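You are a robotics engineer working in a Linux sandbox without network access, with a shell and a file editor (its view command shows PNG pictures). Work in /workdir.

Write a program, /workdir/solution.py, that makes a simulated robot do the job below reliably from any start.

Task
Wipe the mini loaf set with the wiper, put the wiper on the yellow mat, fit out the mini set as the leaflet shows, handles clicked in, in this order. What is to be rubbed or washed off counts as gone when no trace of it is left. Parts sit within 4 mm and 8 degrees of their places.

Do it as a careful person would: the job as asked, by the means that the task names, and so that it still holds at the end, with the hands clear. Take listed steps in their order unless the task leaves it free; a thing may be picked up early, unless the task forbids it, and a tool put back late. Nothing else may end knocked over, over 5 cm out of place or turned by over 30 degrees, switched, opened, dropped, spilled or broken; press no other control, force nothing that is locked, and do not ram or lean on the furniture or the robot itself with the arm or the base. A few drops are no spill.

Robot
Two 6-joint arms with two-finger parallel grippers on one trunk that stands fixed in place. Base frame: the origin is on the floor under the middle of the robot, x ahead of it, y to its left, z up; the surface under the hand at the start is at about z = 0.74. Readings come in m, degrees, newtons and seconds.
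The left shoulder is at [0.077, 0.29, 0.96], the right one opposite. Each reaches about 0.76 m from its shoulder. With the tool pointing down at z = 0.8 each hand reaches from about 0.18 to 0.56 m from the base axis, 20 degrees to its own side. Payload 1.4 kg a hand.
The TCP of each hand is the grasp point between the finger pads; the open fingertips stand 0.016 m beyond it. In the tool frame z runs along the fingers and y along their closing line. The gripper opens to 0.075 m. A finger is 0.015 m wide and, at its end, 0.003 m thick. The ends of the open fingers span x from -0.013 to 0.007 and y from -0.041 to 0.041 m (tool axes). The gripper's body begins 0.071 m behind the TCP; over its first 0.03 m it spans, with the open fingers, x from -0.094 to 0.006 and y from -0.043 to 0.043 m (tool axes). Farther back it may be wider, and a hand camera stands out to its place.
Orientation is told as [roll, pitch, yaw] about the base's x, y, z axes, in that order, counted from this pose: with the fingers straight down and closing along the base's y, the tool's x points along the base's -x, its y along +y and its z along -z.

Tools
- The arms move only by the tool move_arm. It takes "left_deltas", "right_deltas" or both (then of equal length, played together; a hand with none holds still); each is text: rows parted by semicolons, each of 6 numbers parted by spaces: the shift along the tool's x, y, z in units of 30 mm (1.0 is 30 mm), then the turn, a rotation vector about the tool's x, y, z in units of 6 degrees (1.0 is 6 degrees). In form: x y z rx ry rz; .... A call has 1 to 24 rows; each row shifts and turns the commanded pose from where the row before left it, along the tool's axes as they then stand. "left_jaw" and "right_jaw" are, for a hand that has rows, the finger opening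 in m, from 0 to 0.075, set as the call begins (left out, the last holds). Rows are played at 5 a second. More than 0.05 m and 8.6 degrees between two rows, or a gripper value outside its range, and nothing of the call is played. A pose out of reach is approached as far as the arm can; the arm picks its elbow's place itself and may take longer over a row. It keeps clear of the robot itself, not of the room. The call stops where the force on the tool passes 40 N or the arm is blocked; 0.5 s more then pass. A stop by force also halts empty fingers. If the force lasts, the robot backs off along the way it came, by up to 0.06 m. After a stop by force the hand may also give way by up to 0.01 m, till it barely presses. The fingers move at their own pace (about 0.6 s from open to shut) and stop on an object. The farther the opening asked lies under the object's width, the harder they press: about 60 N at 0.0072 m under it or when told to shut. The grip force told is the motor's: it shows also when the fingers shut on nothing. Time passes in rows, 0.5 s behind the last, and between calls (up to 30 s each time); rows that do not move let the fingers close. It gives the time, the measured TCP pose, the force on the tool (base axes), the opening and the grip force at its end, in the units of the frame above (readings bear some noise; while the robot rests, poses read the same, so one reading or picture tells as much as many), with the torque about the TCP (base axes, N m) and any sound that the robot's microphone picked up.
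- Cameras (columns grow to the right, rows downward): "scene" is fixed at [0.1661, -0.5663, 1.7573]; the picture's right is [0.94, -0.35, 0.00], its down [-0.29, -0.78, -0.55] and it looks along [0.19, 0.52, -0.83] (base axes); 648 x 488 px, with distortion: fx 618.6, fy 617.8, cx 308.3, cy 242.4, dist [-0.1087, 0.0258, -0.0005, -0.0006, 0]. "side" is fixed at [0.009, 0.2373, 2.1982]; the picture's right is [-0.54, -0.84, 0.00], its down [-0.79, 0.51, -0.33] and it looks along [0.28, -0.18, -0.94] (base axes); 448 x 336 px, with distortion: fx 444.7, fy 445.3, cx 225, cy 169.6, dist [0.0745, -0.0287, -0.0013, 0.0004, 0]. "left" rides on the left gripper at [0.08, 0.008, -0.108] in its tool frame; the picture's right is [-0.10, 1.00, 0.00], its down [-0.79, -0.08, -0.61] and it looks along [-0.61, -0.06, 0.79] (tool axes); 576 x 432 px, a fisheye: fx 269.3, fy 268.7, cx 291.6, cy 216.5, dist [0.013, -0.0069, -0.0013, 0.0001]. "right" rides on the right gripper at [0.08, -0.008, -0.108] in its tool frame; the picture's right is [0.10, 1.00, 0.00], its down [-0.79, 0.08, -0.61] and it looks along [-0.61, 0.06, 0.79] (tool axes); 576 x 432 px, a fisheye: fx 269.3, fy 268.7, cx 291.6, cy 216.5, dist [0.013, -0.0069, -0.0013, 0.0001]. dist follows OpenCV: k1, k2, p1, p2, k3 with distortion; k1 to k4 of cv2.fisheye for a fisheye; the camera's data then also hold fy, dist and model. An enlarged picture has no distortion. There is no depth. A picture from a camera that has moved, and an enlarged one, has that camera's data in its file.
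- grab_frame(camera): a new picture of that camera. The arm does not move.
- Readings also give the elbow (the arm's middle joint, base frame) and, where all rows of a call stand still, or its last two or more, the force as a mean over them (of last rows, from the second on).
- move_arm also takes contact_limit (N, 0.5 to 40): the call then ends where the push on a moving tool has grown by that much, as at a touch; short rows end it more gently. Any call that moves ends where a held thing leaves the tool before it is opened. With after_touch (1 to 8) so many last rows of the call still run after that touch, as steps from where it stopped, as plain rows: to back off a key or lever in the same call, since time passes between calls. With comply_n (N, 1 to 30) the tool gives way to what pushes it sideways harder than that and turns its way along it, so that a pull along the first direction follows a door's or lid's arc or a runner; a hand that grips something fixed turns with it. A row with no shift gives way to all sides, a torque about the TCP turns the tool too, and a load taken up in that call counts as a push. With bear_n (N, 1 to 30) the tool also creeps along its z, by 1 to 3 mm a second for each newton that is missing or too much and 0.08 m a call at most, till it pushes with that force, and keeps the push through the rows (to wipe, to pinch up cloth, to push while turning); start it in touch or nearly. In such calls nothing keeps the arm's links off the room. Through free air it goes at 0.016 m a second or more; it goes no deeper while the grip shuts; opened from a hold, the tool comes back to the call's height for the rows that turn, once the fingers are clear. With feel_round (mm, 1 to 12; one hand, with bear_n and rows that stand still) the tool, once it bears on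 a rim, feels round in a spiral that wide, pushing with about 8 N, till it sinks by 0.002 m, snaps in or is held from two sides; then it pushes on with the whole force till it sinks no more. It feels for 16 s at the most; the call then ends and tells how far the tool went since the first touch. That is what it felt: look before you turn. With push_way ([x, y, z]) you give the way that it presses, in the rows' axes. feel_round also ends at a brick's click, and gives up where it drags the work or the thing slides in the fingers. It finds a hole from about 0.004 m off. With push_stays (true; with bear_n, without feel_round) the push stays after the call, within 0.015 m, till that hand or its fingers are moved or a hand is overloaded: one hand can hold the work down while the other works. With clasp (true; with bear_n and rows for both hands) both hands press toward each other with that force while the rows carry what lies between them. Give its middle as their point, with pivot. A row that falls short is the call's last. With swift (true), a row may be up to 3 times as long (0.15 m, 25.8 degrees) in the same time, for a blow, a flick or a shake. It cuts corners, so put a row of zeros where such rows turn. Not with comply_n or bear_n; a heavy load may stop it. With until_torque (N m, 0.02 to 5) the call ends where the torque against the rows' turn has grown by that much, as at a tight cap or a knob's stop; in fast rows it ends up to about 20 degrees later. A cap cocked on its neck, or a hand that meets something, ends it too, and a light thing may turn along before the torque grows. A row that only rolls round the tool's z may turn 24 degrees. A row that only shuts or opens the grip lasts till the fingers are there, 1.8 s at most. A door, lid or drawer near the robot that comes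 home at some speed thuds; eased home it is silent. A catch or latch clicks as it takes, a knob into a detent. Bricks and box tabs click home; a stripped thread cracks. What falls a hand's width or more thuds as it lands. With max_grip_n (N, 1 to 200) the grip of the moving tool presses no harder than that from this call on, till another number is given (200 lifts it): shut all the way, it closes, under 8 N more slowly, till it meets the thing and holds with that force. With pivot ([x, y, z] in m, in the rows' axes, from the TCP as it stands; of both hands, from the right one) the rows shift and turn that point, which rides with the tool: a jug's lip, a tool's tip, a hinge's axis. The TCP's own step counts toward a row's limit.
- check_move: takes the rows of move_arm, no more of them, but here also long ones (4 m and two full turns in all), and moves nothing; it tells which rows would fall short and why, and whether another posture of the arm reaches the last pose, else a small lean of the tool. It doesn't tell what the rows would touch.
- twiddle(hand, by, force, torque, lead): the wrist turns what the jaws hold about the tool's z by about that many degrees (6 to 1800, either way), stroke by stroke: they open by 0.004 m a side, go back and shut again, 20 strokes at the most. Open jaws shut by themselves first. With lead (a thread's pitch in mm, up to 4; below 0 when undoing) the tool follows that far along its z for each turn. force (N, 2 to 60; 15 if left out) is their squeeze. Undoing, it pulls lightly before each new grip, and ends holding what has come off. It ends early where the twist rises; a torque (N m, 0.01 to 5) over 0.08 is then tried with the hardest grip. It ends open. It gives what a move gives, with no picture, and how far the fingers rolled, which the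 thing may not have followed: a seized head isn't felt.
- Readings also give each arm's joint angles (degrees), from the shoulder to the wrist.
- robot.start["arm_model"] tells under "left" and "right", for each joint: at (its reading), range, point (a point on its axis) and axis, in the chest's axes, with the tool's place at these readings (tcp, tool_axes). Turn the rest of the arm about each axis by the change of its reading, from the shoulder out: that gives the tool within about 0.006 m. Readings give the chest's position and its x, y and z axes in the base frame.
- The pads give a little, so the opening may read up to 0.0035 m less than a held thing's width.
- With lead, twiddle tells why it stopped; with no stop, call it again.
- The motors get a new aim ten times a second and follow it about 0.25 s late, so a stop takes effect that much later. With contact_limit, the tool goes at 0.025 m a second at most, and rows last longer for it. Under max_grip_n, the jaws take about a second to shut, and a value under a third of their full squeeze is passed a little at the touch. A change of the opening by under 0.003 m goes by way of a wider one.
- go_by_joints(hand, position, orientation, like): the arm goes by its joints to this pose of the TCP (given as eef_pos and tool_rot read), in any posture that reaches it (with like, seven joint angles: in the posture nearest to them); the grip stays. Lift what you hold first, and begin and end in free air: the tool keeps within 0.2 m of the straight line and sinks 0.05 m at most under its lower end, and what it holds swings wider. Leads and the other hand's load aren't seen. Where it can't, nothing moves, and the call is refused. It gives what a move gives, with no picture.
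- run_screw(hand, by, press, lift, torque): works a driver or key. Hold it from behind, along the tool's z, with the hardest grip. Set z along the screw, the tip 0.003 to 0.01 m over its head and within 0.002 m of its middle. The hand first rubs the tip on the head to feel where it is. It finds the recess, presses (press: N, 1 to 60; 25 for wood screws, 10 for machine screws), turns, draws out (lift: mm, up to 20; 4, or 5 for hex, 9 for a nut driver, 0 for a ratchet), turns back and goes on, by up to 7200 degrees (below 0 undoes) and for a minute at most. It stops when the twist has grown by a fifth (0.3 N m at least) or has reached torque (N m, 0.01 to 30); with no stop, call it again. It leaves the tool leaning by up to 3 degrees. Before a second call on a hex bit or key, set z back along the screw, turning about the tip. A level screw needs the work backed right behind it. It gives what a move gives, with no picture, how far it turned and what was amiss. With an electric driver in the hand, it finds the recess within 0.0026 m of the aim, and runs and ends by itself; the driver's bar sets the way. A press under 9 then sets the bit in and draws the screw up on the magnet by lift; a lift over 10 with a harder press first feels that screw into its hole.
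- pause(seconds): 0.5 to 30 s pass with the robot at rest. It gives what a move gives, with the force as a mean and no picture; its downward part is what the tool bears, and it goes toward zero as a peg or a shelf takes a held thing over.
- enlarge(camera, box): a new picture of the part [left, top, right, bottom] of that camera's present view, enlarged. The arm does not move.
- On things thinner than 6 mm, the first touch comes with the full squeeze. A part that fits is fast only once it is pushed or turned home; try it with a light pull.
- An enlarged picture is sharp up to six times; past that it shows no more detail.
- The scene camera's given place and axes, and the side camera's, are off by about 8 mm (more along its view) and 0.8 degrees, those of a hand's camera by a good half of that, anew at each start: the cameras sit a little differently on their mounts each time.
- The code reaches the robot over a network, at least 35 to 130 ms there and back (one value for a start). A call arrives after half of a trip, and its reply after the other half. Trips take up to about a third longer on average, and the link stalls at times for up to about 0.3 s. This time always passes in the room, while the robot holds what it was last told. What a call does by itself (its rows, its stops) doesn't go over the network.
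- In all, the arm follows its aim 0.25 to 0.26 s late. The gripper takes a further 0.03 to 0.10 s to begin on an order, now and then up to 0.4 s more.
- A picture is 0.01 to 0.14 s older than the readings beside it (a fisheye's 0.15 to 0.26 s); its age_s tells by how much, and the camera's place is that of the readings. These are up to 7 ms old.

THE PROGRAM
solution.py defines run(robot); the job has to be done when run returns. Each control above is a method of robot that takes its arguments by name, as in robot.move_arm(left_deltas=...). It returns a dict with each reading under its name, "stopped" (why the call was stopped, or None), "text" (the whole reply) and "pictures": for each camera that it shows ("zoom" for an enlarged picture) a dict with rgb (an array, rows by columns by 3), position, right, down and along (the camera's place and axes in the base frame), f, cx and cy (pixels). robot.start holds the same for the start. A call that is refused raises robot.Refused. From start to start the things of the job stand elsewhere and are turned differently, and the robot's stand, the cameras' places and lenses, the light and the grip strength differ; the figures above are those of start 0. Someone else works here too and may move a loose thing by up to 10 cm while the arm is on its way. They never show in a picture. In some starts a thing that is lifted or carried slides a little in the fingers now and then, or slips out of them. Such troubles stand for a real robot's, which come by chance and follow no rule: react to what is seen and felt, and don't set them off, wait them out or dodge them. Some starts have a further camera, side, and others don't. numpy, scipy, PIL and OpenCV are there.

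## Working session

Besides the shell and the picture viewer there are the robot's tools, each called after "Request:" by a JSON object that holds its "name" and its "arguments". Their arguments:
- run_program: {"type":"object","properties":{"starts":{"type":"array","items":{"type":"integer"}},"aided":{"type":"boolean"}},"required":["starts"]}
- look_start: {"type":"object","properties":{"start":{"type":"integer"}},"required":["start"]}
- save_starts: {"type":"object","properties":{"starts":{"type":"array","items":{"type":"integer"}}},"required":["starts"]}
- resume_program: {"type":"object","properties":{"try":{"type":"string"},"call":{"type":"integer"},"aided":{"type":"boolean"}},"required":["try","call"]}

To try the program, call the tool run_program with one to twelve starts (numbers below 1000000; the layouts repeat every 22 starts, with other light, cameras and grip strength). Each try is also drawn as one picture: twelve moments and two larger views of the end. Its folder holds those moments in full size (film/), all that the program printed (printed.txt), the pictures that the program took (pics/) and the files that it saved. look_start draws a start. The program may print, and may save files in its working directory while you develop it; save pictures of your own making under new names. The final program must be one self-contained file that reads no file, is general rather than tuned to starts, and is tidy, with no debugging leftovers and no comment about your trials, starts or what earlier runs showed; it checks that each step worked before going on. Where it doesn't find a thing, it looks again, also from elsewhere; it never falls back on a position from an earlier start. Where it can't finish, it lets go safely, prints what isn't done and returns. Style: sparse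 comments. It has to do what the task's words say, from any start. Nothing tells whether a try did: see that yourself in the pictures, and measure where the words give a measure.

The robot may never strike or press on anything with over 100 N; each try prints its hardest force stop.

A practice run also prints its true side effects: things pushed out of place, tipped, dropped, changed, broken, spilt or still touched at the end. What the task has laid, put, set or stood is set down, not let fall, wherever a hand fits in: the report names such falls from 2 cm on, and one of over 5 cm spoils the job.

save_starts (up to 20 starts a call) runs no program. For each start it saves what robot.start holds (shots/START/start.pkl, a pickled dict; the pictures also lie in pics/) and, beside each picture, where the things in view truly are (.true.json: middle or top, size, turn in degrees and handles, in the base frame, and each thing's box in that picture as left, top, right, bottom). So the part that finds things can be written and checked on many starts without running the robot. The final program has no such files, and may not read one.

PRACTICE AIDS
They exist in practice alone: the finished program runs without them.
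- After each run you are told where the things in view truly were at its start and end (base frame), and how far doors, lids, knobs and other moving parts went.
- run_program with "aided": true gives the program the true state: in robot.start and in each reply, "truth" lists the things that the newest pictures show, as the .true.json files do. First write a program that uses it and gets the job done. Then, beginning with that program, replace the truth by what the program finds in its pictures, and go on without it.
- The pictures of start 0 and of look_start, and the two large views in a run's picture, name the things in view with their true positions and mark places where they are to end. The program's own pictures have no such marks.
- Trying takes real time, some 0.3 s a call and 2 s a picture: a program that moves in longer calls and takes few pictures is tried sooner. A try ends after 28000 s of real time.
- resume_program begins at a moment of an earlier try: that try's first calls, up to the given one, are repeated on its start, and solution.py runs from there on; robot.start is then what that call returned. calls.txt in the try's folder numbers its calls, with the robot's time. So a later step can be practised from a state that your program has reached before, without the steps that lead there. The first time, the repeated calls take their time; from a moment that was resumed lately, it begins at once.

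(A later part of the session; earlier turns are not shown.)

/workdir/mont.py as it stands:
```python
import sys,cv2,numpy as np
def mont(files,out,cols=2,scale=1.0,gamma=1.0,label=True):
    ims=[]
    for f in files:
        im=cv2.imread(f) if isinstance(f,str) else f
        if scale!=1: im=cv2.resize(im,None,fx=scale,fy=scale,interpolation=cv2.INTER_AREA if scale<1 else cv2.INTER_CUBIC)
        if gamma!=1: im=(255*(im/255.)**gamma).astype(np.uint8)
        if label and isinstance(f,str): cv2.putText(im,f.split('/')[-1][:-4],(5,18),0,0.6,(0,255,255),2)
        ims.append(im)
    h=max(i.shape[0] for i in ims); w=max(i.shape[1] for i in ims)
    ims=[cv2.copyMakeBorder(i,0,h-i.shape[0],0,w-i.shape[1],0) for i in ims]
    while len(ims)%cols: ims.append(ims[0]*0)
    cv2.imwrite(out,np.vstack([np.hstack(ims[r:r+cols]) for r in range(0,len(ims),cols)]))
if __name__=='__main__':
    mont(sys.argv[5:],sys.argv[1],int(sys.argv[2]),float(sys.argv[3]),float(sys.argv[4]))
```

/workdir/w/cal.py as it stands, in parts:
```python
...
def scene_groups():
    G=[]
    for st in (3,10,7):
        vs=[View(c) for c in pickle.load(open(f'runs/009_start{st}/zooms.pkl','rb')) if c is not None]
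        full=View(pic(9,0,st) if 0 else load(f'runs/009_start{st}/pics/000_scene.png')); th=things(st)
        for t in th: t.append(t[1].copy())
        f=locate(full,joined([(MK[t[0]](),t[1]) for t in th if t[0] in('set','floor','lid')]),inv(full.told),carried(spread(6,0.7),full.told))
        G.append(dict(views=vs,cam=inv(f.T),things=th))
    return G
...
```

View /workdir/tmp/a.png

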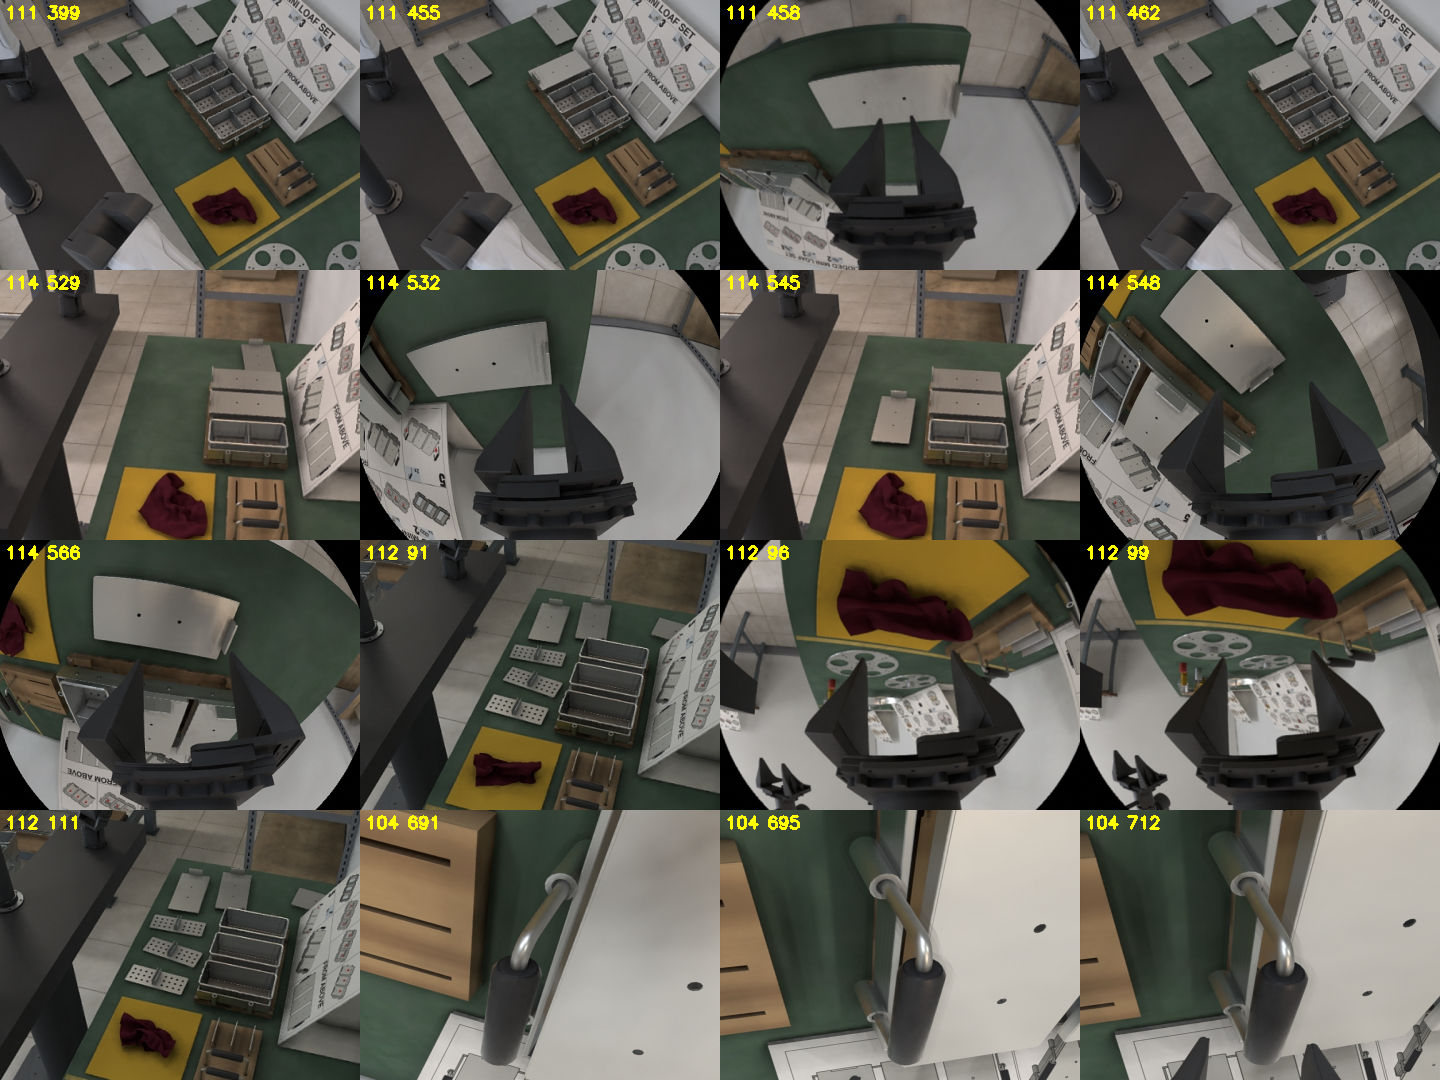

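Request:
{"name": "run_program", "arguments": {"starts": [116,117,118,119,120,121,122,123,124,125,126,127]}}

```text
start 116: the program ran to its end; ended at 883 s after 574 calls; force stops 0; side effects: none; picture: runs/043_start116/film.png
truly, at the start (base frame, m): wiper middle [0.384, -0.166, 0.751]; mini loaf set middle [0.54, 0.11, 0.772], turned -90.0 degrees; yellow mat top [0.385, -0.168, 0.744], turned -90.0 degrees; pierced false floor middle [0.355, 0.211, 0.752], turned -94.0 degrees; tin divider middle [0.522, -0.124, 0.764], turned -90.0 degrees; mini sliding lid middle [0.335, 0.35, 0.755], turned 169.0 degrees; pierced false floor middle [0.362, 0.118, 0.752], turned -88.0 degrees; tin divider middle [0.56, -0.124, 0.764], turned -90.0 degrees; mini sliding lid middle [0.465, 0.389, 0.755], turned 174.0 degrees; pierced false floor middle [0.346, 0.016, 0.752], turned -92.0 degrees; tin divider middle [0.598, -0.124, 0.764], turned -90.0 degrees; mini sliding lid middle [0.574, 0.386, 0.755], turned -180.0 degrees; carrying handle middle [0.56, -0.194, 0.778], turned -90.0 degrees; carrying handle middle [0.56, -0.236, 0.778], turned -90.0 degrees; red spacer middle [0.325, -0.515, 0.752], turned 180.0 degrees; five-hole plate middle [0.385, -0.385, 0.748], turned -65.0 degrees
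truly, at the end (base frame, m): wiper middle [0.377, -0.168, 0.755]; mini loaf set middle [0.542, 0.109, 0.772], turned -90.0 degrees; yellow mat top [0.385, -0.168, 0.744], turned -90.0 degrees; pierced false floor middle [0.543, 0.01, 0.76], turned -90.0 degrees; tin divider middle [0.54, 0.207, 0.775], turned -90.0 degrees; mini sliding lid middle [0.541, 0.207, 0.805], turned -90.0 degrees; pierced false floor middle [0.543, 0.108, 0.76], turned -90.0 degrees; tin divider middle [0.542, 0.11, 0.775], turned -90.0 degrees; mini sliding lid middle [0.541, 0.108, 0.805], turned -90.0 degrees; pierced false floor middle [0.54, 0.208, 0.76], turned -90.0 degrees; tin divider middle [0.542, 0.01, 0.775], turned -90.0 degrees; mini sliding lid middle [0.541, 0.011, 0.805], turned -90.0 degrees; carrying handle middle [0.542, 0.261, 0.798], turned -90.0 degrees; carrying handle middle [0.542, -0.043, 0.798], turned -90.0 degrees; red spacer middle [0.325, -0.515, 0.752], turned 180.0 degrees; short silver post middle [0.37, -0.575, 0.771], turned 180.0 degrees

start 117: the program ran to its end; ended at 943 s after 635 calls; force stops 0; side effects: none; picture: runs/043_start117/film.png
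truly, at the start (base frame, m): wiper middle [0.384, -0.216, 0.751]; mini loaf set middle [0.54, 0.06, 0.772], turned -90.0 degrees; yellow mat top [0.385, -0.218, 0.744], turned -90.0 degrees; pierced false floor middle [0.338, 0.139, 0.752], turned 95.0 degrees; tin divider middle [0.522, -0.174, 0.764], turned -90.0 degrees; mini sliding lid middle [0.325, 0.337, 0.755], turned 174.0 degrees; pierced false floor middle [0.35, 0.053, 0.752], turned -95.0 degrees; tin divider middle [0.56, -0.174, 0.764], turned -90.0 degrees; mini sliding lid middle [0.451, 0.324, 0.755], turned -172.0 degrees; pierced false floor middle [0.349, -0.036, 0.752], turned -90.0 degrees; tin divider middle [0.598, -0.174, 0.764], turned -90.0 degrees; mini sliding lid middle [0.588, 0.353, 0.755], turned -179.0 degrees; carrying handle middle [0.56, -0.244, 0.778], turned -90.0 degrees; carrying handle middle [0.56, -0.286, 0.778], turned -90.0 degrees; red spacer middle [0.325, -0.565, 0.752], turned 180.0 degrees; five-hole plate middle [0.385, -0.435, 0.748], turned -65.0 degrees
truly, at the end (base frame, m): wiper middle [0.389, -0.2, 0.759]; mini loaf set middle [0.541, 0.058, 0.772], turned -90.0 degrees; yellow mat top [0.385, -0.218, 0.744], turned -90.0 degrees; pierced false floor middle [0.541, 0.156, 0.76], turned 90.0 degrees; tin divider middle [0.54, 0.156, 0.775], turned -90.0 degrees; mini sliding lid middle [0.54, 0.156, 0.805], turned -90.0 degrees; pierced false floor middle [0.541, 0.059, 0.76], turned -90.0 degrees; tin divider middle [0.541, 0.059, 0.775], turned -90.0 degrees; mini sliding lid middle [0.54, 0.058, 0.805], turned -90.0 degrees; pierced false floor middle [0.54, -0.04, 0.76], turned -90.0 degrees; tin divider middle [0.54, -0.039, 0.775], turned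 -90.0 degrees; mini sliding lid middle [0.541, -0.04, 0.805], turned -90.0 degrees; carrying handle middle [0.541, -0.094, 0.798], turned -90.0 degrees; carrying handle middle [0.542, 0.21, 0.798], turned -90.0 degrees; red spacer middle [0.325, -0.565, 0.752], turned 180.0 degrees; short silver post middle [0.37, -0.625, 0.771], turned 180.0 degrees

start 118: the program ran to its end; ended at 909 s after 566 calls; force stops 0; side effects: none; picture: runs/043_start118/film.png
truly, at the start (base frame, m): wiper middle [0.384, -0.216, 0.751]; mini loaf set middle [0.54, 0.06, 0.772], turned -90.0 degrees; yellow mat top [0.385, -0.218, 0.744], turned -90.0 degrees; pierced false floor middle [0.344, 0.151, 0.752], turned -100.0 degrees; tin divider middle [0.522, -0.174, 0.764], turned -90.0 degrees; mini sliding lid middle [0.32, 0.308, 0.755], turned -8.0 degrees; pierced false floor middle [0.36, 0.047, 0.752], turned -88.0 degrees; tin divider middle [0.56, -0.174, 0.764], turned -90.0 degrees; mini sliding lid middle [0.433, 0.333, 0.755], turned -178.0 degrees; pierced false floor middle [0.357, -0.048, 0.752], turned -88.0 degrees; tin divider middle [0.598, -0.174, 0.764], turned -90.0 degrees; mini sliding lid middle [0.662, 0.378, 0.755], turned -79.0 degrees; carrying handle middle [0.56, -0.244, 0.778], turned -90.0 degrees; carrying handle middle [0.56, -0.286, 0.778], turned -90.0 degrees; red spacer middle [0.325, -0.565, 0.752], turned 180.0 degrees; five-hole plate middle [0.385, -0.435, 0.748], turned -65.0 degrees
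truly, at the end (base frame, m): wiper middle [0.377, -0.215, 0.753]; mini loaf set middle [0.541, 0.058, 0.772], turned -90.0 degrees; yellow mat top [0.385, -0.218, 0.744], turned -90.0 degrees; pierced false floor middle [0.542, -0.039, 0.76], turned -90.0 degrees; tin divider middle [0.541, 0.157, 0.775], turned -90.0 degrees; mini sliding lid middle [0.541, 0.155, 0.805], turned -90.0 degrees; pierced false floor middle [0.54, 0.057, 0.76], turned -90.0 degrees; tin divider middle [0.539, 0.059, 0.775], turned -90.0 degrees; mini sliding lid middle [0.541, 0.057, 0.805], turned -90.0 degrees; pierced false floor middle [0.54, 0.154, 0.76], turned -90.0 degrees; tin divider middle [0.541, -0.039, 0.775], turned -90.0 degrees; mini sliding lid middle [0.541, -0.041, 0.805], turned -90.0 degrees; carrying handle middle [0.541, -0.094, 0.798], turned -90.0 degrees; carrying handle middle [0.541, 0.21, 0.798], turned -90.0 degrees; red spacer middle [0.325, -0.565, 0.752], turned 180.0 degrees; short silver post middle [0.37, -0.625, 0.771], turned 180.0 degrees

start 119: the program ran to its end; ended at 933 s after 605 calls; force stops 0; side effects: none; picture: runs/043_start119/film.png
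truly, at the start (base frame, m): wiper middle [0.384, -0.166, 0.751]; mini loaf set middle [0.54, 0.11, 0.772], turned -90.0 degrees; yellow mat top [0.385, -0.168, 0.744], turned -90.0 degrees; pierced false floor middle [0.36, 0.223, 0.752], turned -91.0 degrees; tin divider middle [0.522, -0.124, 0.764], turned -90.0 degrees; mini sliding lid middle [0.304, 0.361, 0.755], turned 176.0 degrees; pierced false floor middle [0.358, 0.13, 0.752], turned -95.0 degrees; tin divider middle [0.56, -0.124, 0.764], turned -90.0 degrees; mini sliding lid middle [0.425, 0.396, 0.755], turned -180.0 degrees; pierced false floor middle [0.348, -0.007, 0.754], turned 124.0 degrees; tin divider middle [0.598, -0.124, 0.764], turned -90.0 degrees; mini sliding lid middle [0.692, 0.405, 0.755], turned 108.0 degrees; carrying handle middle [0.56, -0.194, 0.778], turned -90.0 degrees; carrying handle middle [0.56, -0.236, 0.778], turned -90.0 degrees; red spacer middle [0.325, -0.515, 0.752], turned 180.0 degrees; five-hole plate middle [0.385, -0.385, 0.748], turned -65.0 degrees
truly, at the end (base frame, m): wiper middle [0.387, -0.165, 0.755]; mini loaf set middle [0.541, 0.109, 0.772], turned -90.0 degrees; yellow mat top [0.385, -0.168, 0.744], turned -90.0 degrees; pierced false floor middle [0.541, 0.107, 0.76], turned -90.0 degrees; tin divider middle [0.539, 0.205, 0.775], turned -90.0 degrees; mini sliding lid middle [0.541, 0.108, 0.805], turned -90.0 degrees; pierced false floor middle [0.541, 0.009, 0.76], turned -90.0 degrees; tin divider middle [0.541, 0.109, 0.775], turned -90.0 degrees; mini sliding lid middle [0.541, 0.206, 0.805], turned -90.0 degrees; pierced false floor middle [0.539, 0.205, 0.76], turned 90.0 degrees; tin divider middle [0.541, 0.011, 0.775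], turned -90.0 degrees; mini sliding lid middle [0.541, 0.011, 0.805], turned -90.0 degrees; carrying handle middle [0.541, 0.261, 0.798], turned -90.0 degrees; carrying handle middle [0.541, -0.043, 0.798], turned -90.0 degrees; red spacer middle [0.325, -0.515, 0.752], turned 180.0 degrees; short silver post middle [0.37, -0.575, 0.771], turned 180.0 degrees

start 120: the program ran to its end; ended at 946 s after 598 calls; force stops 0; side effects: none; picture: runs/043_start120/film.png
truly, at the start (base frame, m): wiper middle [0.384, -0.216, 0.751]; mini loaf set middle [0.54, 0.06, 0.772], turned -90.0 degrees; yellow mat top [0.385, -0.218, 0.744], turned -90.0 degrees; pierced false floor middle [0.362, 0.168, 0.752], turned -87.0 degrees; tin divider middle [0.522, -0.174, 0.764], turned -90.0 degrees; mini sliding lid middle [0.33, 0.353, 0.755], turned 176.0 degrees; pierced false floor middle [0.359, 0.077, 0.752], turned -79.0 degrees; tin divider middle [0.56, -0.174, 0.764], turned -90.0 degrees; mini sliding lid middle [0.448, 0.325, 0.755], turned -174.0 degrees; pierced false floor middle [0.346, -0.026, 0.752], turned -85.0 degrees; tin divider middle [0.598, -0.174, 0.764], turned -90.0 degrees; mini sliding lid middle [0.564, 0.34, 0.755], turned -175.0 degrees; carrying handle middle [0.56, -0.244, 0.778], turned -90.0 degrees; carrying handle middle [0.56, -0.286, 0.778], turned -90.0 degrees; red spacer middle [0.325, -0.565, 0.752], turned 180.0 degrees; five-hole plate middle [0.385, -0.435, 0.748], turned -65.0 degrees
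truly, at the end (base frame, m): wiper middle [0.372, -0.213, 0.755]; mini loaf set middle [0.542, 0.058, 0.772], turned -90.0 degrees; yellow mat top [0.385, -0.218, 0.744], turned -90.0 degrees; pierced false floor middle [0.542, 0.155, 0.76], turned -90.0 degrees; tin divider middle [0.541, 0.155, 0.775], turned -90.0 degrees; mini sliding lid middle [0.54, 0.058, 0.805], turned -90.0 degrees; pierced false floor middle [0.543, 0.057, 0.76], turned -90.0 degrees; tin divider middle [0.544, 0.057, 0.775], turned -90.0 degrees; mini sliding lid middle [0.541, 0.156, 0.805], turned -90.0 degrees; pierced false floor middle [0.541, -0.04, 0.76], turned -90.0 degrees; tin divider middle [0.541, -0.039, 0.775], turned -90.0 degrees; mini sliding lid middle [0.541, -0.039, 0.805], turned -90.0 degrees; carrying handle middle [0.541, -0.094, 0.798], turned -90.0 degrees; carrying handle middle [0.542, 0.21, 0.798], turned -90.0 degrees; red spacer middle [0.325, -0.565, 0.752], turned 180.0 degrees; short silver post middle [0.37, -0.625, 0.771], turned 180.0 degrees

start 121: the program ran to its end; ended at 907 s after 594 calls; force stops 0; side effects: none; picture: runs/043_start121/film.png
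truly, at the start (base frame, m): wiper middle [0.384, -0.116, 0.751]; mini loaf set middle [0.54, 0.16, 0.772], turned -90.0 degrees; yellow mat top [0.385, -0.118, 0.744], turned -90.0 degrees; pierced false floor middle [0.367, 0.255, 0.752], turned -92.0 degrees; tin divider middle [0.522, -0.074, 0.764], turned -90.0 degrees; mini sliding lid middle [0.316, 0.433, 0.755], turned 178.0 degrees; pierced false floor middle [0.329, 0.161, 0.752], turned 98.0 degrees; tin divider middle [0.56, -0.074, 0.764], turned -90.0 degrees; mini sliding lid middle [0.462, 0.421, 0.755], turned 178.0 degrees; pierced false floor middle [0.357, 0.044, 0.752], turned -90.0 degrees; tin divider middle [0.598, -0.074, 0.764], turned -90.0 degrees; mini sliding lid middle [0.578, 0.446, 0.755], turned 178.0 degrees; carrying handle middle [0.56, -0.144, 0.778], turned -90.0 degrees; carrying handle middle [0.56, -0.186, 0.778], turned -90.0 degrees; red spacer middle [0.325, -0.465, 0.752], turned 180.0 degrees; short silver post middle [0.37, -0.525, 0.771], turned 180.0 degrees
truly, at the end (base frame, m): wiper middle [0.388, -0.125, 0.754]; mini loaf set middle [0.541, 0.158, 0.772], turned -90.0 degrees; yellow mat top [0.385, -0.118, 0.744], turned -90.0 degrees; pierced false floor middle [0.54, 0.059, 0.76], turned -90.0 degrees; tin divider middle [0.541, 0.255, 0.775], turned -90.0 degrees; mini sliding lid middle [0.54, 0.255, 0.805], turned -90.0 degrees; pierced false floor middle [0.54, 0.157, 0.76], turned 90.0 degrees; tin divider middle [0.539, 0.157, 0.775], turned -90.0 degrees; mini sliding lid middle [0.541, 0.157, 0.805], turned -90.0 degrees; pierced false floor middle [0.542, 0.255, 0.76], turned -90.0 degrees; tin divider middle [0.539, 0.061, 0.775], turned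 -90.0 degrees; mini sliding lid middle [0.54, 0.06, 0.805], turned -90.0 degrees; carrying handle middle [0.542, 0.31, 0.798], turned -90.0 degrees; carrying handle middle [0.541, 0.006, 0.798], turned -90.0 degrees; red spacer middle [0.325, -0.465, 0.752], turned 180.0 degrees; short silver post middle [0.37, -0.525, 0.771], turned 180.0 degrees

start 122: the program ran to its end; ended at 836 s after 555 calls; force stops 0; side effects: none; picture: runs/043_start122/film.png
truly, at the start (base frame, m): wiper middle [0.384, -0.116, 0.751]; mini loaf set middle [0.54, 0.16, 0.772], turned -90.0 degrees; yellow mat top [0.385, -0.118, 0.744], turned -90.0 degrees; pierced false floor middle [0.36, 0.242, 0.752], turned 89.0 degrees; tin divider middle [0.522, -0.074, 0.764], turned -90.0 degrees; mini sliding lid middle [0.341, 0.451, 0.755], turned 172.0 degrees; pierced false floor middle [0.365, 0.122, 0.752], turned 72.0 degrees; tin divider middle [0.56, -0.074, 0.764], turned -90.0 degrees; mini sliding lid middle [0.46, 0.429, 0.755], turned -177.0 degrees; pierced false floor middle [0.356, 0.02, 0.752], turned 95.0 degrees; tin divider middle [0.598, -0.074, 0.764], turned -90.0 degrees; mini sliding lid middle [0.64, 0.457, 0.755], turned 70.0 degrees; carrying handle middle [0.56, -0.144, 0.778], turned -90.0 degrees; carrying handle middle [0.56, -0.186, 0.778], turned -90.0 degrees; red spacer middle [0.325, -0.465, 0.752], turned 180.0 degrees; short silver post middle [0.37, -0.525, 0.771], turned 180.0 degrees
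truly, at the end (base frame, m): wiper middle [0.387, -0.107, 0.755]; mini loaf set middle [0.542, 0.158, 0.772], turned -90.0 degrees; yellow mat top [0.385, -0.118, 0.744], turned -90.0 degrees; pierced false floor middle [0.54, 0.06, 0.76], turned 90.0 degrees; tin divider middle [0.541, 0.256, 0.775], turned -90.0 degrees; mini sliding lid middle [0.541, 0.157, 0.805], turned -90.0 degrees; pierced false floor middle [0.541, 0.157, 0.76], turned 90.0 degrees; tin divider middle [0.541, 0.157, 0.775], turned -90.0 degrees; mini sliding lid middle [0.541, 0.256, 0.805], turned -90.0 degrees; pierced false floor middle [0.541, 0.255, 0.76], turned 90.0 degrees; tin divider middle [0.54, 0.059, 0.775], turned -90.0 degrees; mini sliding lid middle [0.541, 0.059, 0.805], turned -90.0 degrees; carrying handle middle [0.542, 0.31, 0.798], turned -90.0 degrees; carrying handle middle [0.541, 0.006, 0.798], turned -90.0 degrees; red spacer middle [0.325, -0.465, 0.752], turned 180.0 degrees; short silver post middle [0.37, -0.525, 0.771], turned 180.0 degrees

start 123: the program ran to its end; ended at 964 s after 645 calls; force stops 0; side effects: none; picture: runs/043_start123/film.png
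truly, at the start (base frame, m): wiper middle [0.384, -0.216, 0.751]; mini loaf set middle [0.54, 0.06, 0.772], turned -90.0 degrees; yellow mat top [0.385, -0.218, 0.744], turned -90.0 degrees; pierced false floor middle [0.349, 0.163, 0.752], turned -80.0 degrees; tin divider middle [0.522, -0.174, 0.764], turned -90.0 degrees; mini sliding lid middle [0.327, 0.321, 0.755], turned -177.0 degrees; pierced false floor middle [0.349, 0.074, 0.752], turned -93.0 degrees; tin divider middle [0.56, -0.174, 0.764], turned -90.0 degrees; mini sliding lid middle [0.447, 0.35, 0.755], turned -176.0 degrees; pierced false floor middle [0.358, -0.05, 0.752], turned -77.0 degrees; tin divider middle [0.598, -0.174, 0.764], turned -90.0 degrees; mini sliding lid middle [0.578, 0.345, 0.755], turned -173.0 degrees; carrying handle middle [0.56, -0.244, 0.778], turned -90.0 degrees; carrying handle middle [0.56, -0.286, 0.778], turned -90.0 degrees; red spacer middle [0.325, -0.565, 0.752], turned 180.0 degrees; five-hole plate middle [0.385, -0.435, 0.748], turned -65.0 degrees
truly, at the end (base frame, m): wiper middle [0.376, -0.22, 0.755]; mini loaf set middle [0.542, 0.06, 0.772], turned -90.0 degrees; yellow mat top [0.385, -0.218, 0.744], turned -90.0 degrees; pierced false floor middle [0.54, 0.06, 0.76], turned -89.0 degrees; tin divider middle [0.541, 0.157, 0.775], turned -90.0 degrees; mini sliding lid middle [0.541, 0.157, 0.805], turned -90.0 degrees; pierced false floor middle [0.542, -0.037, 0.76], turned -90.0 degrees; tin divider middle [0.539, 0.06, 0.775], turned -89.0 degrees; mini sliding lid middle [0.541, 0.059, 0.805], turned -90.0 degrees; pierced false floor middle [0.542, 0.158, 0.76], turned -90.0 degrees; tin divider middle [0.541, -0.038, 0.775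], turned -90.0 degrees; mini sliding lid middle [0.541, -0.039, 0.805], turned -90.0 degrees; carrying handle middle [0.541, -0.092, 0.798], turned -90.0 degrees; carrying handle middle [0.542, 0.212, 0.798], turned -90.0 degrees; red spacer middle [0.325, -0.565, 0.752], turned 180.0 degrees; short silver post middle [0.37, -0.625, 0.771], turned 180.0 degrees

start 124: the program ran to its end; ended at 1031 s after 657 calls; force stops 0; side effects: none; picture: runs/043_start124/film.png
truly, at the start (base frame, m): wiper middle [0.384, -0.216, 0.751]; mini loaf set middle [0.54, 0.06, 0.772], turned -90.0 degrees; yellow mat top [0.385, -0.218, 0.744], turned -90.0 degrees; pierced false floor middle [0.358, 0.15, 0.752], turned -84.0 degrees; tin divider middle [0.522, -0.174, 0.764], turned -90.0 degrees; mini sliding lid middle [0.337, 0.291, 0.755], turned 178.0 degrees; pierced false floor middle [0.342, 0.066, 0.752], turned -84.0 degrees; tin divider middle [0.56, -0.174, 0.764], turned -90.0 degrees; mini sliding lid middle [0.456, 0.334, 0.755], turned 171.0 degrees; pierced false floor middle [0.354, -0.024, 0.752], turned -102.0 degrees; tin divider middle [0.598, -0.174, 0.764], turned -90.0 degrees; mini sliding lid middle [0.573, 0.346, 0.755], turned 176.0 degrees; carrying handle middle [0.56, -0.244, 0.778], turned -90.0 degrees; carrying handle middle [0.56, -0.286, 0.778], turned -90.0 degrees; red spacer middle [0.325, -0.565, 0.752], turned 180.0 degrees; five-hole plate middle [0.385, -0.435, 0.748], turned -65.0 degrees
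truly, at the end (base frame, m): wiper middle [0.376, -0.192, 0.76]; mini loaf set middle [0.542, 0.059, 0.772], turned -90.0 degrees; yellow mat top [0.385, -0.218, 0.744], turned -90.0 degrees; pierced false floor middle [0.541, 0.157, 0.76], turned -90.0 degrees; tin divider middle [0.54, 0.159, 0.775], turned -90.0 degrees; mini sliding lid middle [0.541, 0.059, 0.805], turned -90.0 degrees; pierced false floor middle [0.542, 0.058, 0.76], turned -90.0 degrees; tin divider middle [0.542, 0.06, 0.775], turned -90.0 degrees; mini sliding lid middle [0.541, 0.157, 0.805], turned -90.0 degrees; pierced false floor middle [0.542, -0.04, 0.76], turned -90.0 degrees; tin divider middle [0.542, -0.04, 0.775], turned -90.0 degrees; mini sliding lid middle [0.541, -0.038, 0.805], turned -90.0 degrees; carrying handle middle [0.542, -0.093, 0.798], turned -90.0 degrees; carrying handle middle [0.541, 0.211, 0.798], turned -90.0 degrees; red spacer middle [0.325, -0.565, 0.752], turned 180.0 degrees; short silver post middle [0.37, -0.625, 0.771], turned 180.0 degrees

start 125: the program ran to its end; ended at 947 s after 601 calls; force stops 0; side effects: none; picture: runs/043_start125/film.png
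truly, at the start (base frame, m): wiper middle [0.384, -0.216, 0.751]; mini loaf set middle [0.54, 0.06, 0.772], turned -90.0 degrees; yellow mat top [0.385, -0.218, 0.744], turned -90.0 degrees; pierced false floor middle [0.358, 0.147, 0.752], turned -83.0 degrees; tin divider middle [0.522, -0.174, 0.764], turned -90.0 degrees; mini sliding lid middle [0.324, 0.317, 0.755], turned 159.0 degrees; pierced false floor middle [0.353, 0.046, 0.752], turned -93.0 degrees; tin divider middle [0.56, -0.174, 0.764], turned -90.0 degrees; mini sliding lid middle [0.453, 0.357, 0.755], turned 180.0 degrees; pierced false floor middle [0.345, -0.036, 0.752], turned -91.0 degrees; tin divider middle [0.598, -0.174, 0.764], turned -90.0 degrees; mini sliding lid middle [0.579, 0.329, 0.755], turned -178.0 degrees; carrying handle middle [0.56, -0.244, 0.778], turned -90.0 degrees; carrying handle middle [0.56, -0.286, 0.778], turned -90.0 degrees; red spacer middle [0.325, -0.565, 0.752], turned -180.0 degrees; five-hole plate middle [0.385, -0.435, 0.748], turned -65.0 degrees
truly, at the end (base frame, m): wiper middle [0.374, -0.218, 0.754]; mini loaf set middle [0.541, 0.058, 0.772], turned -90.0 degrees; yellow mat top [0.385, -0.218, 0.744], turned -90.0 degrees; pierced false floor middle [0.542, -0.038, 0.76], turned -90.0 degrees; tin divider middle [0.539, 0.155, 0.775], turned -90.0 degrees; mini sliding lid middle [0.541, 0.156, 0.805], turned -90.0 degrees; pierced false floor middle [0.543, 0.058, 0.76], turned -90.0 degrees; tin divider middle [0.542, 0.059, 0.775], turned -90.0 degrees; mini sliding lid middle [0.541, 0.058, 0.805], turned -90.0 degrees; pierced false floor middle [0.54, 0.155, 0.76], turned -90.0 degrees; tin divider middle [0.541, -0.039, 0.775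], turned -90.0 degrees; mini sliding lid middle [0.541, -0.039, 0.805], turned -90.0 degrees; carrying handle middle [0.541, -0.094, 0.798], turned -90.0 degrees; carrying handle middle [0.541, 0.21, 0.798], turned -90.0 degrees; red spacer middle [0.325, -0.565, 0.752], turned -180.0 degrees; short silver post middle [0.37, -0.625, 0.771], turned -180.0 degrees

start 126: the program ran to its end; ended at 1274 s after 811 calls; force stops 0; side effects: none; picture: runs/043_start126/film.png
truly, at the start (base frame, m): wiper middle [0.384, -0.266, 0.751]; mini loaf set middle [0.54, 0.01, 0.772], turned -90.0 degrees; yellow mat top [0.385, -0.268, 0.744], turned -90.0 degrees; pierced false floor middle [0.343, 0.129, 0.752], turned -80.0 degrees; tin divider middle [0.522, -0.224, 0.764], turned -90.0 degrees; mini sliding lid middle [0.327, 0.301, 0.755], turned -180.0 degrees; pierced false floor middle [0.355, 0.01, 0.752], turned -89.0 degrees; tin divider middle [0.56, -0.224, 0.764], turned -90.0 degrees; mini sliding lid middle [0.447, 0.289, 0.755], turned -170.0 degrees; pierced false floor middle [0.345, -0.103, 0.752], turned -85.0 degrees; tin divider middle [0.598, -0.224, 0.764], turned -90.0 degrees; mini sliding lid middle [0.653, 0.297, 0.755], turned 79.0 degrees; carrying handle middle [0.56, -0.294, 0.778], turned -90.0 degrees; carrying handle middle [0.56, -0.336, 0.778], turned -90.0 degrees; five-hole plate middle [0.385, -0.485, 0.748], turned -65.0 degrees; red spacer middle [0.325, -0.615, 0.752], turned 180.0 degrees
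truly, at the end (base frame, m): wiper middle [0.384, -0.265, 0.757]; mini loaf set middle [0.54, 0.009, 0.772], turned -89.0 degrees; yellow mat top [0.385, -0.268, 0.744], turned -90.0 degrees; pierced false floor middle [0.54, -0.089, 0.76], turned -90.0 degrees; tin divider middle [0.537, 0.106, 0.775], turned -89.0 degrees; mini sliding lid middle [0.539, 0.01, 0.805], turned -89.0 degrees; pierced false floor middle [0.538, 0.009, 0.76], turned -89.0 degrees; tin divider middle [0.544, 0.01, 0.775], turned -90.0 degrees; mini sliding lid middle [0.538, 0.107, 0.805], turned -89.0 degrees; pierced false floor middle [0.538, 0.106, 0.76], turned -89.0 degrees; tin divider middle [0.539, -0.088, 0.775], turned -90.0 degrees; mini sliding lid middle [0.54, -0.09, 0.805], turned -89.0 degrees; carrying handle middle [0.542, -0.143, 0.798], turned -90.0 degrees; carrying handle middle [0.539, 0.161, 0.798], turned -90.0 degrees; red spacer middle [0.325, -0.615, 0.752], turned 180.0 degrees; five-hole plate middle [0.385, -0.485, 0.748], turned -65.0 degrees

start 127: the program ran to its end; ended at 944 s after 610 calls; force stops 0; side effects: none; picture: runs/043_start127/film.png
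truly, at the start (base frame, m): wiper middle [0.384, -0.266, 0.751]; mini loaf set middle [0.54, 0.01, 0.772], turned -90.0 degrees; yellow mat top [0.385, -0.268, 0.744], turned -90.0 degrees; pierced false floor middle [0.344, 0.094, 0.752], turned -78.0 degrees; tin divider middle [0.522, -0.224, 0.764], turned -90.0 degrees; mini sliding lid middle [0.33, 0.267, 0.755], turned -8.0 degrees; pierced false floor middle [0.358, 0.01, 0.752], turned -91.0 degrees; tin divider middle [0.56, -0.224, 0.764], turned -90.0 degrees; mini sliding lid middle [0.448, 0.298, 0.755], turned 179.0 degrees; pierced false floor middle [0.351, -0.123, 0.754], turned -56.0 degrees; tin divider middle [0.598, -0.224, 0.764], turned -90.0 degrees; mini sliding lid middle [0.558, 0.276, 0.755], turned -176.0 degrees; carrying handle middle [0.56, -0.294, 0.778], turned -90.0 degrees; carrying handle middle [0.56, -0.336, 0.778], turned -90.0 degrees; five-hole plate middle [0.385, -0.485, 0.748], turned -65.0 degrees; red spacer middle [0.325, -0.615, 0.752], turned 180.0 degrees
truly, at the end (base frame, m): wiper middle [0.386, -0.229, 0.756]; mini loaf set middle [0.541, 0.009, 0.772], turned -90.0 degrees; yellow mat top [0.385, -0.268, 0.744], turned -90.0 degrees; pierced false floor middle [0.539, -0.089, 0.76], turned -90.0 degrees; tin divider middle [0.542, 0.107, 0.775], turned -90.0 degrees; mini sliding lid middle [0.541, 0.106, 0.805], turned -90.0 degrees; pierced false floor middle [0.543, 0.01, 0.76], turned -90.0 degrees; tin divider middle [0.543, 0.008, 0.775], turned -90.0 degrees; mini sliding lid middle [0.541, 0.009, 0.805], turned -90.0 degrees; pierced false floor middle [0.543, 0.107, 0.76], turned -90.0 degrees; tin divider middle [0.538, -0.089, 0.775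], turned -90.0 degrees; mini sliding lid middle [0.54, -0.089, 0.805], turned -90.0 degrees; carrying handle middle [0.541, -0.143, 0.798], turned -90.0 degrees; carrying handle middle [0.542, 0.161, 0.798], turned -90.0 degrees; red spacer middle [0.325, -0.615, 0.752], turned 180.0 degrees; five-hole plate middle [0.385, -0.485, 0.748], turned -65.0 degrees
```

```bash
cd /workdir; cmp solution.py old/final_042.py && echo same; ls -d runs/043_*; for d in runs/043_*; do echo "== $d"; cat $d/printed.txt; done; cat w/check.py
```

```text
same
runs/043_start116
runs/043_start117
runs/043_start118
runs/043_start119
runs/043_start120
runs/043_start121
runs/043_start122
runs/043_start123
runs/043_start124
runs/043_start125
runs/043_start126
runs/043_start127
== runs/043_start116
== runs/043_start117
== runs/043_start118
== runs/043_start119
== runs/043_start120
== runs/043_start121
== runs/043_start122
== runs/043_start123
== runs/043_start124
== runs/043_start125
== runs/043_start126
== runs/043_start127
import glob,sys,cv2,os
from mont import mont
num=lambda f:int(os.path.basename(f).split('_')[0])
tins,divs=[],[]
for d in sorted(glob.glob('/workdir/runs/%03d_start*'%int(sys.argv[1])),key=lambda d:int(d.split('start')[1])):
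    s=d.split('start')[1]
    fs=sorted(glob.glob(d+'/pics/*.png'),key=num)
    sc=[i for i,f in enumerate(fs) if 'scene' in f]
    k=[k for k in range(3,len(sc)-1) if num(fs[sc[k]])>120 and num(fs[sc[k+1]])-num(fs[sc[k]])<26 and sum('zoom' in f for f in fs[sc[k]:sc[k+1]])>=3][0]
    for f in fs[sc[k]:sc[k+1]]:
        if 'zoom' in f:
            im=cv2.resize(cv2.imread(f),(230,230),interpolation=cv2.INTER_AREA)
            cv2.putText(im,s,(5,18),0,0.6,(0,255,255),2); tins.append(im[20:210] if 0 else im)
    im=cv2.resize(cv2.imread(fs[sc[k+7]])[120:370,170:500],None,fx=1.2,fy=1.2,interpolation=cv2.INTER_CUBIC)
    cv2.putText(im,s,(5,18),0,0.6,(0,255,255),2); divs.append(im)
print(len(tins))
mont(tins,'/workdir/tmp/a.png',8); mont(divs,'/workdir/tmp/b.png',4)
```

```bash
cd /workdir; ./py w/check.py 43; for d in runs/043_*; do echo "== $d $(wc -l < $d/calls.txt)"; ls $d/pics | grep scene.png | sed 's/_scene.png//' | tr '\n' ' '; echo; done
```

```text
36
== runs/043_start116 574
000 007 039 138 154 185 215 246 281 350 388 420 478 548 582 623 
== runs/043_start117 635
000 007 037 089 162 178 208 237 266 334 382 437 495 551 608 641 683 
== runs/043_start118 566
000 007 038 089 158 174 206 236 265 332 368 402 436 496 542 576 615 
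== runs/043_start119 605
000 007 039 141 157 165 219 248 277 311 377 414 446 503 573 608 651 
== runs/043_start120 598
000 007 038 088 157 173 203 231 260 329 365 399 457 513 570 603 644 
== runs/043_start121 594
000 007 037 136 152 182 211 242 275 341 379 386 451 508 566 599 640 
== runs/043_start122 555
000 007 040 139 155 185 216 246 283 316 385 419 478 525 562 603 
== runs/043_start123 645
000 007 037 088 157 173 204 232 261 330 368 430 437 507 563 619 653 692 
== runs/043_start124 657
000 007 039 089 162 178 207 237 265 336 376 412 419 512 568 625 667 706 
== runs/043_start125 601
000 007 038 089 159 175 205 234 264 333 369 405 461 517 573 608 649 
== runs/043_start126 811
000 007 044 093 162 179 209 240 270 339 374 411 468 537 584 601 724 825 864 
== runs/043_start127 610
000 007 039 088 163 180 210 241 271 339 373 416 449 507 563 599 659 
```

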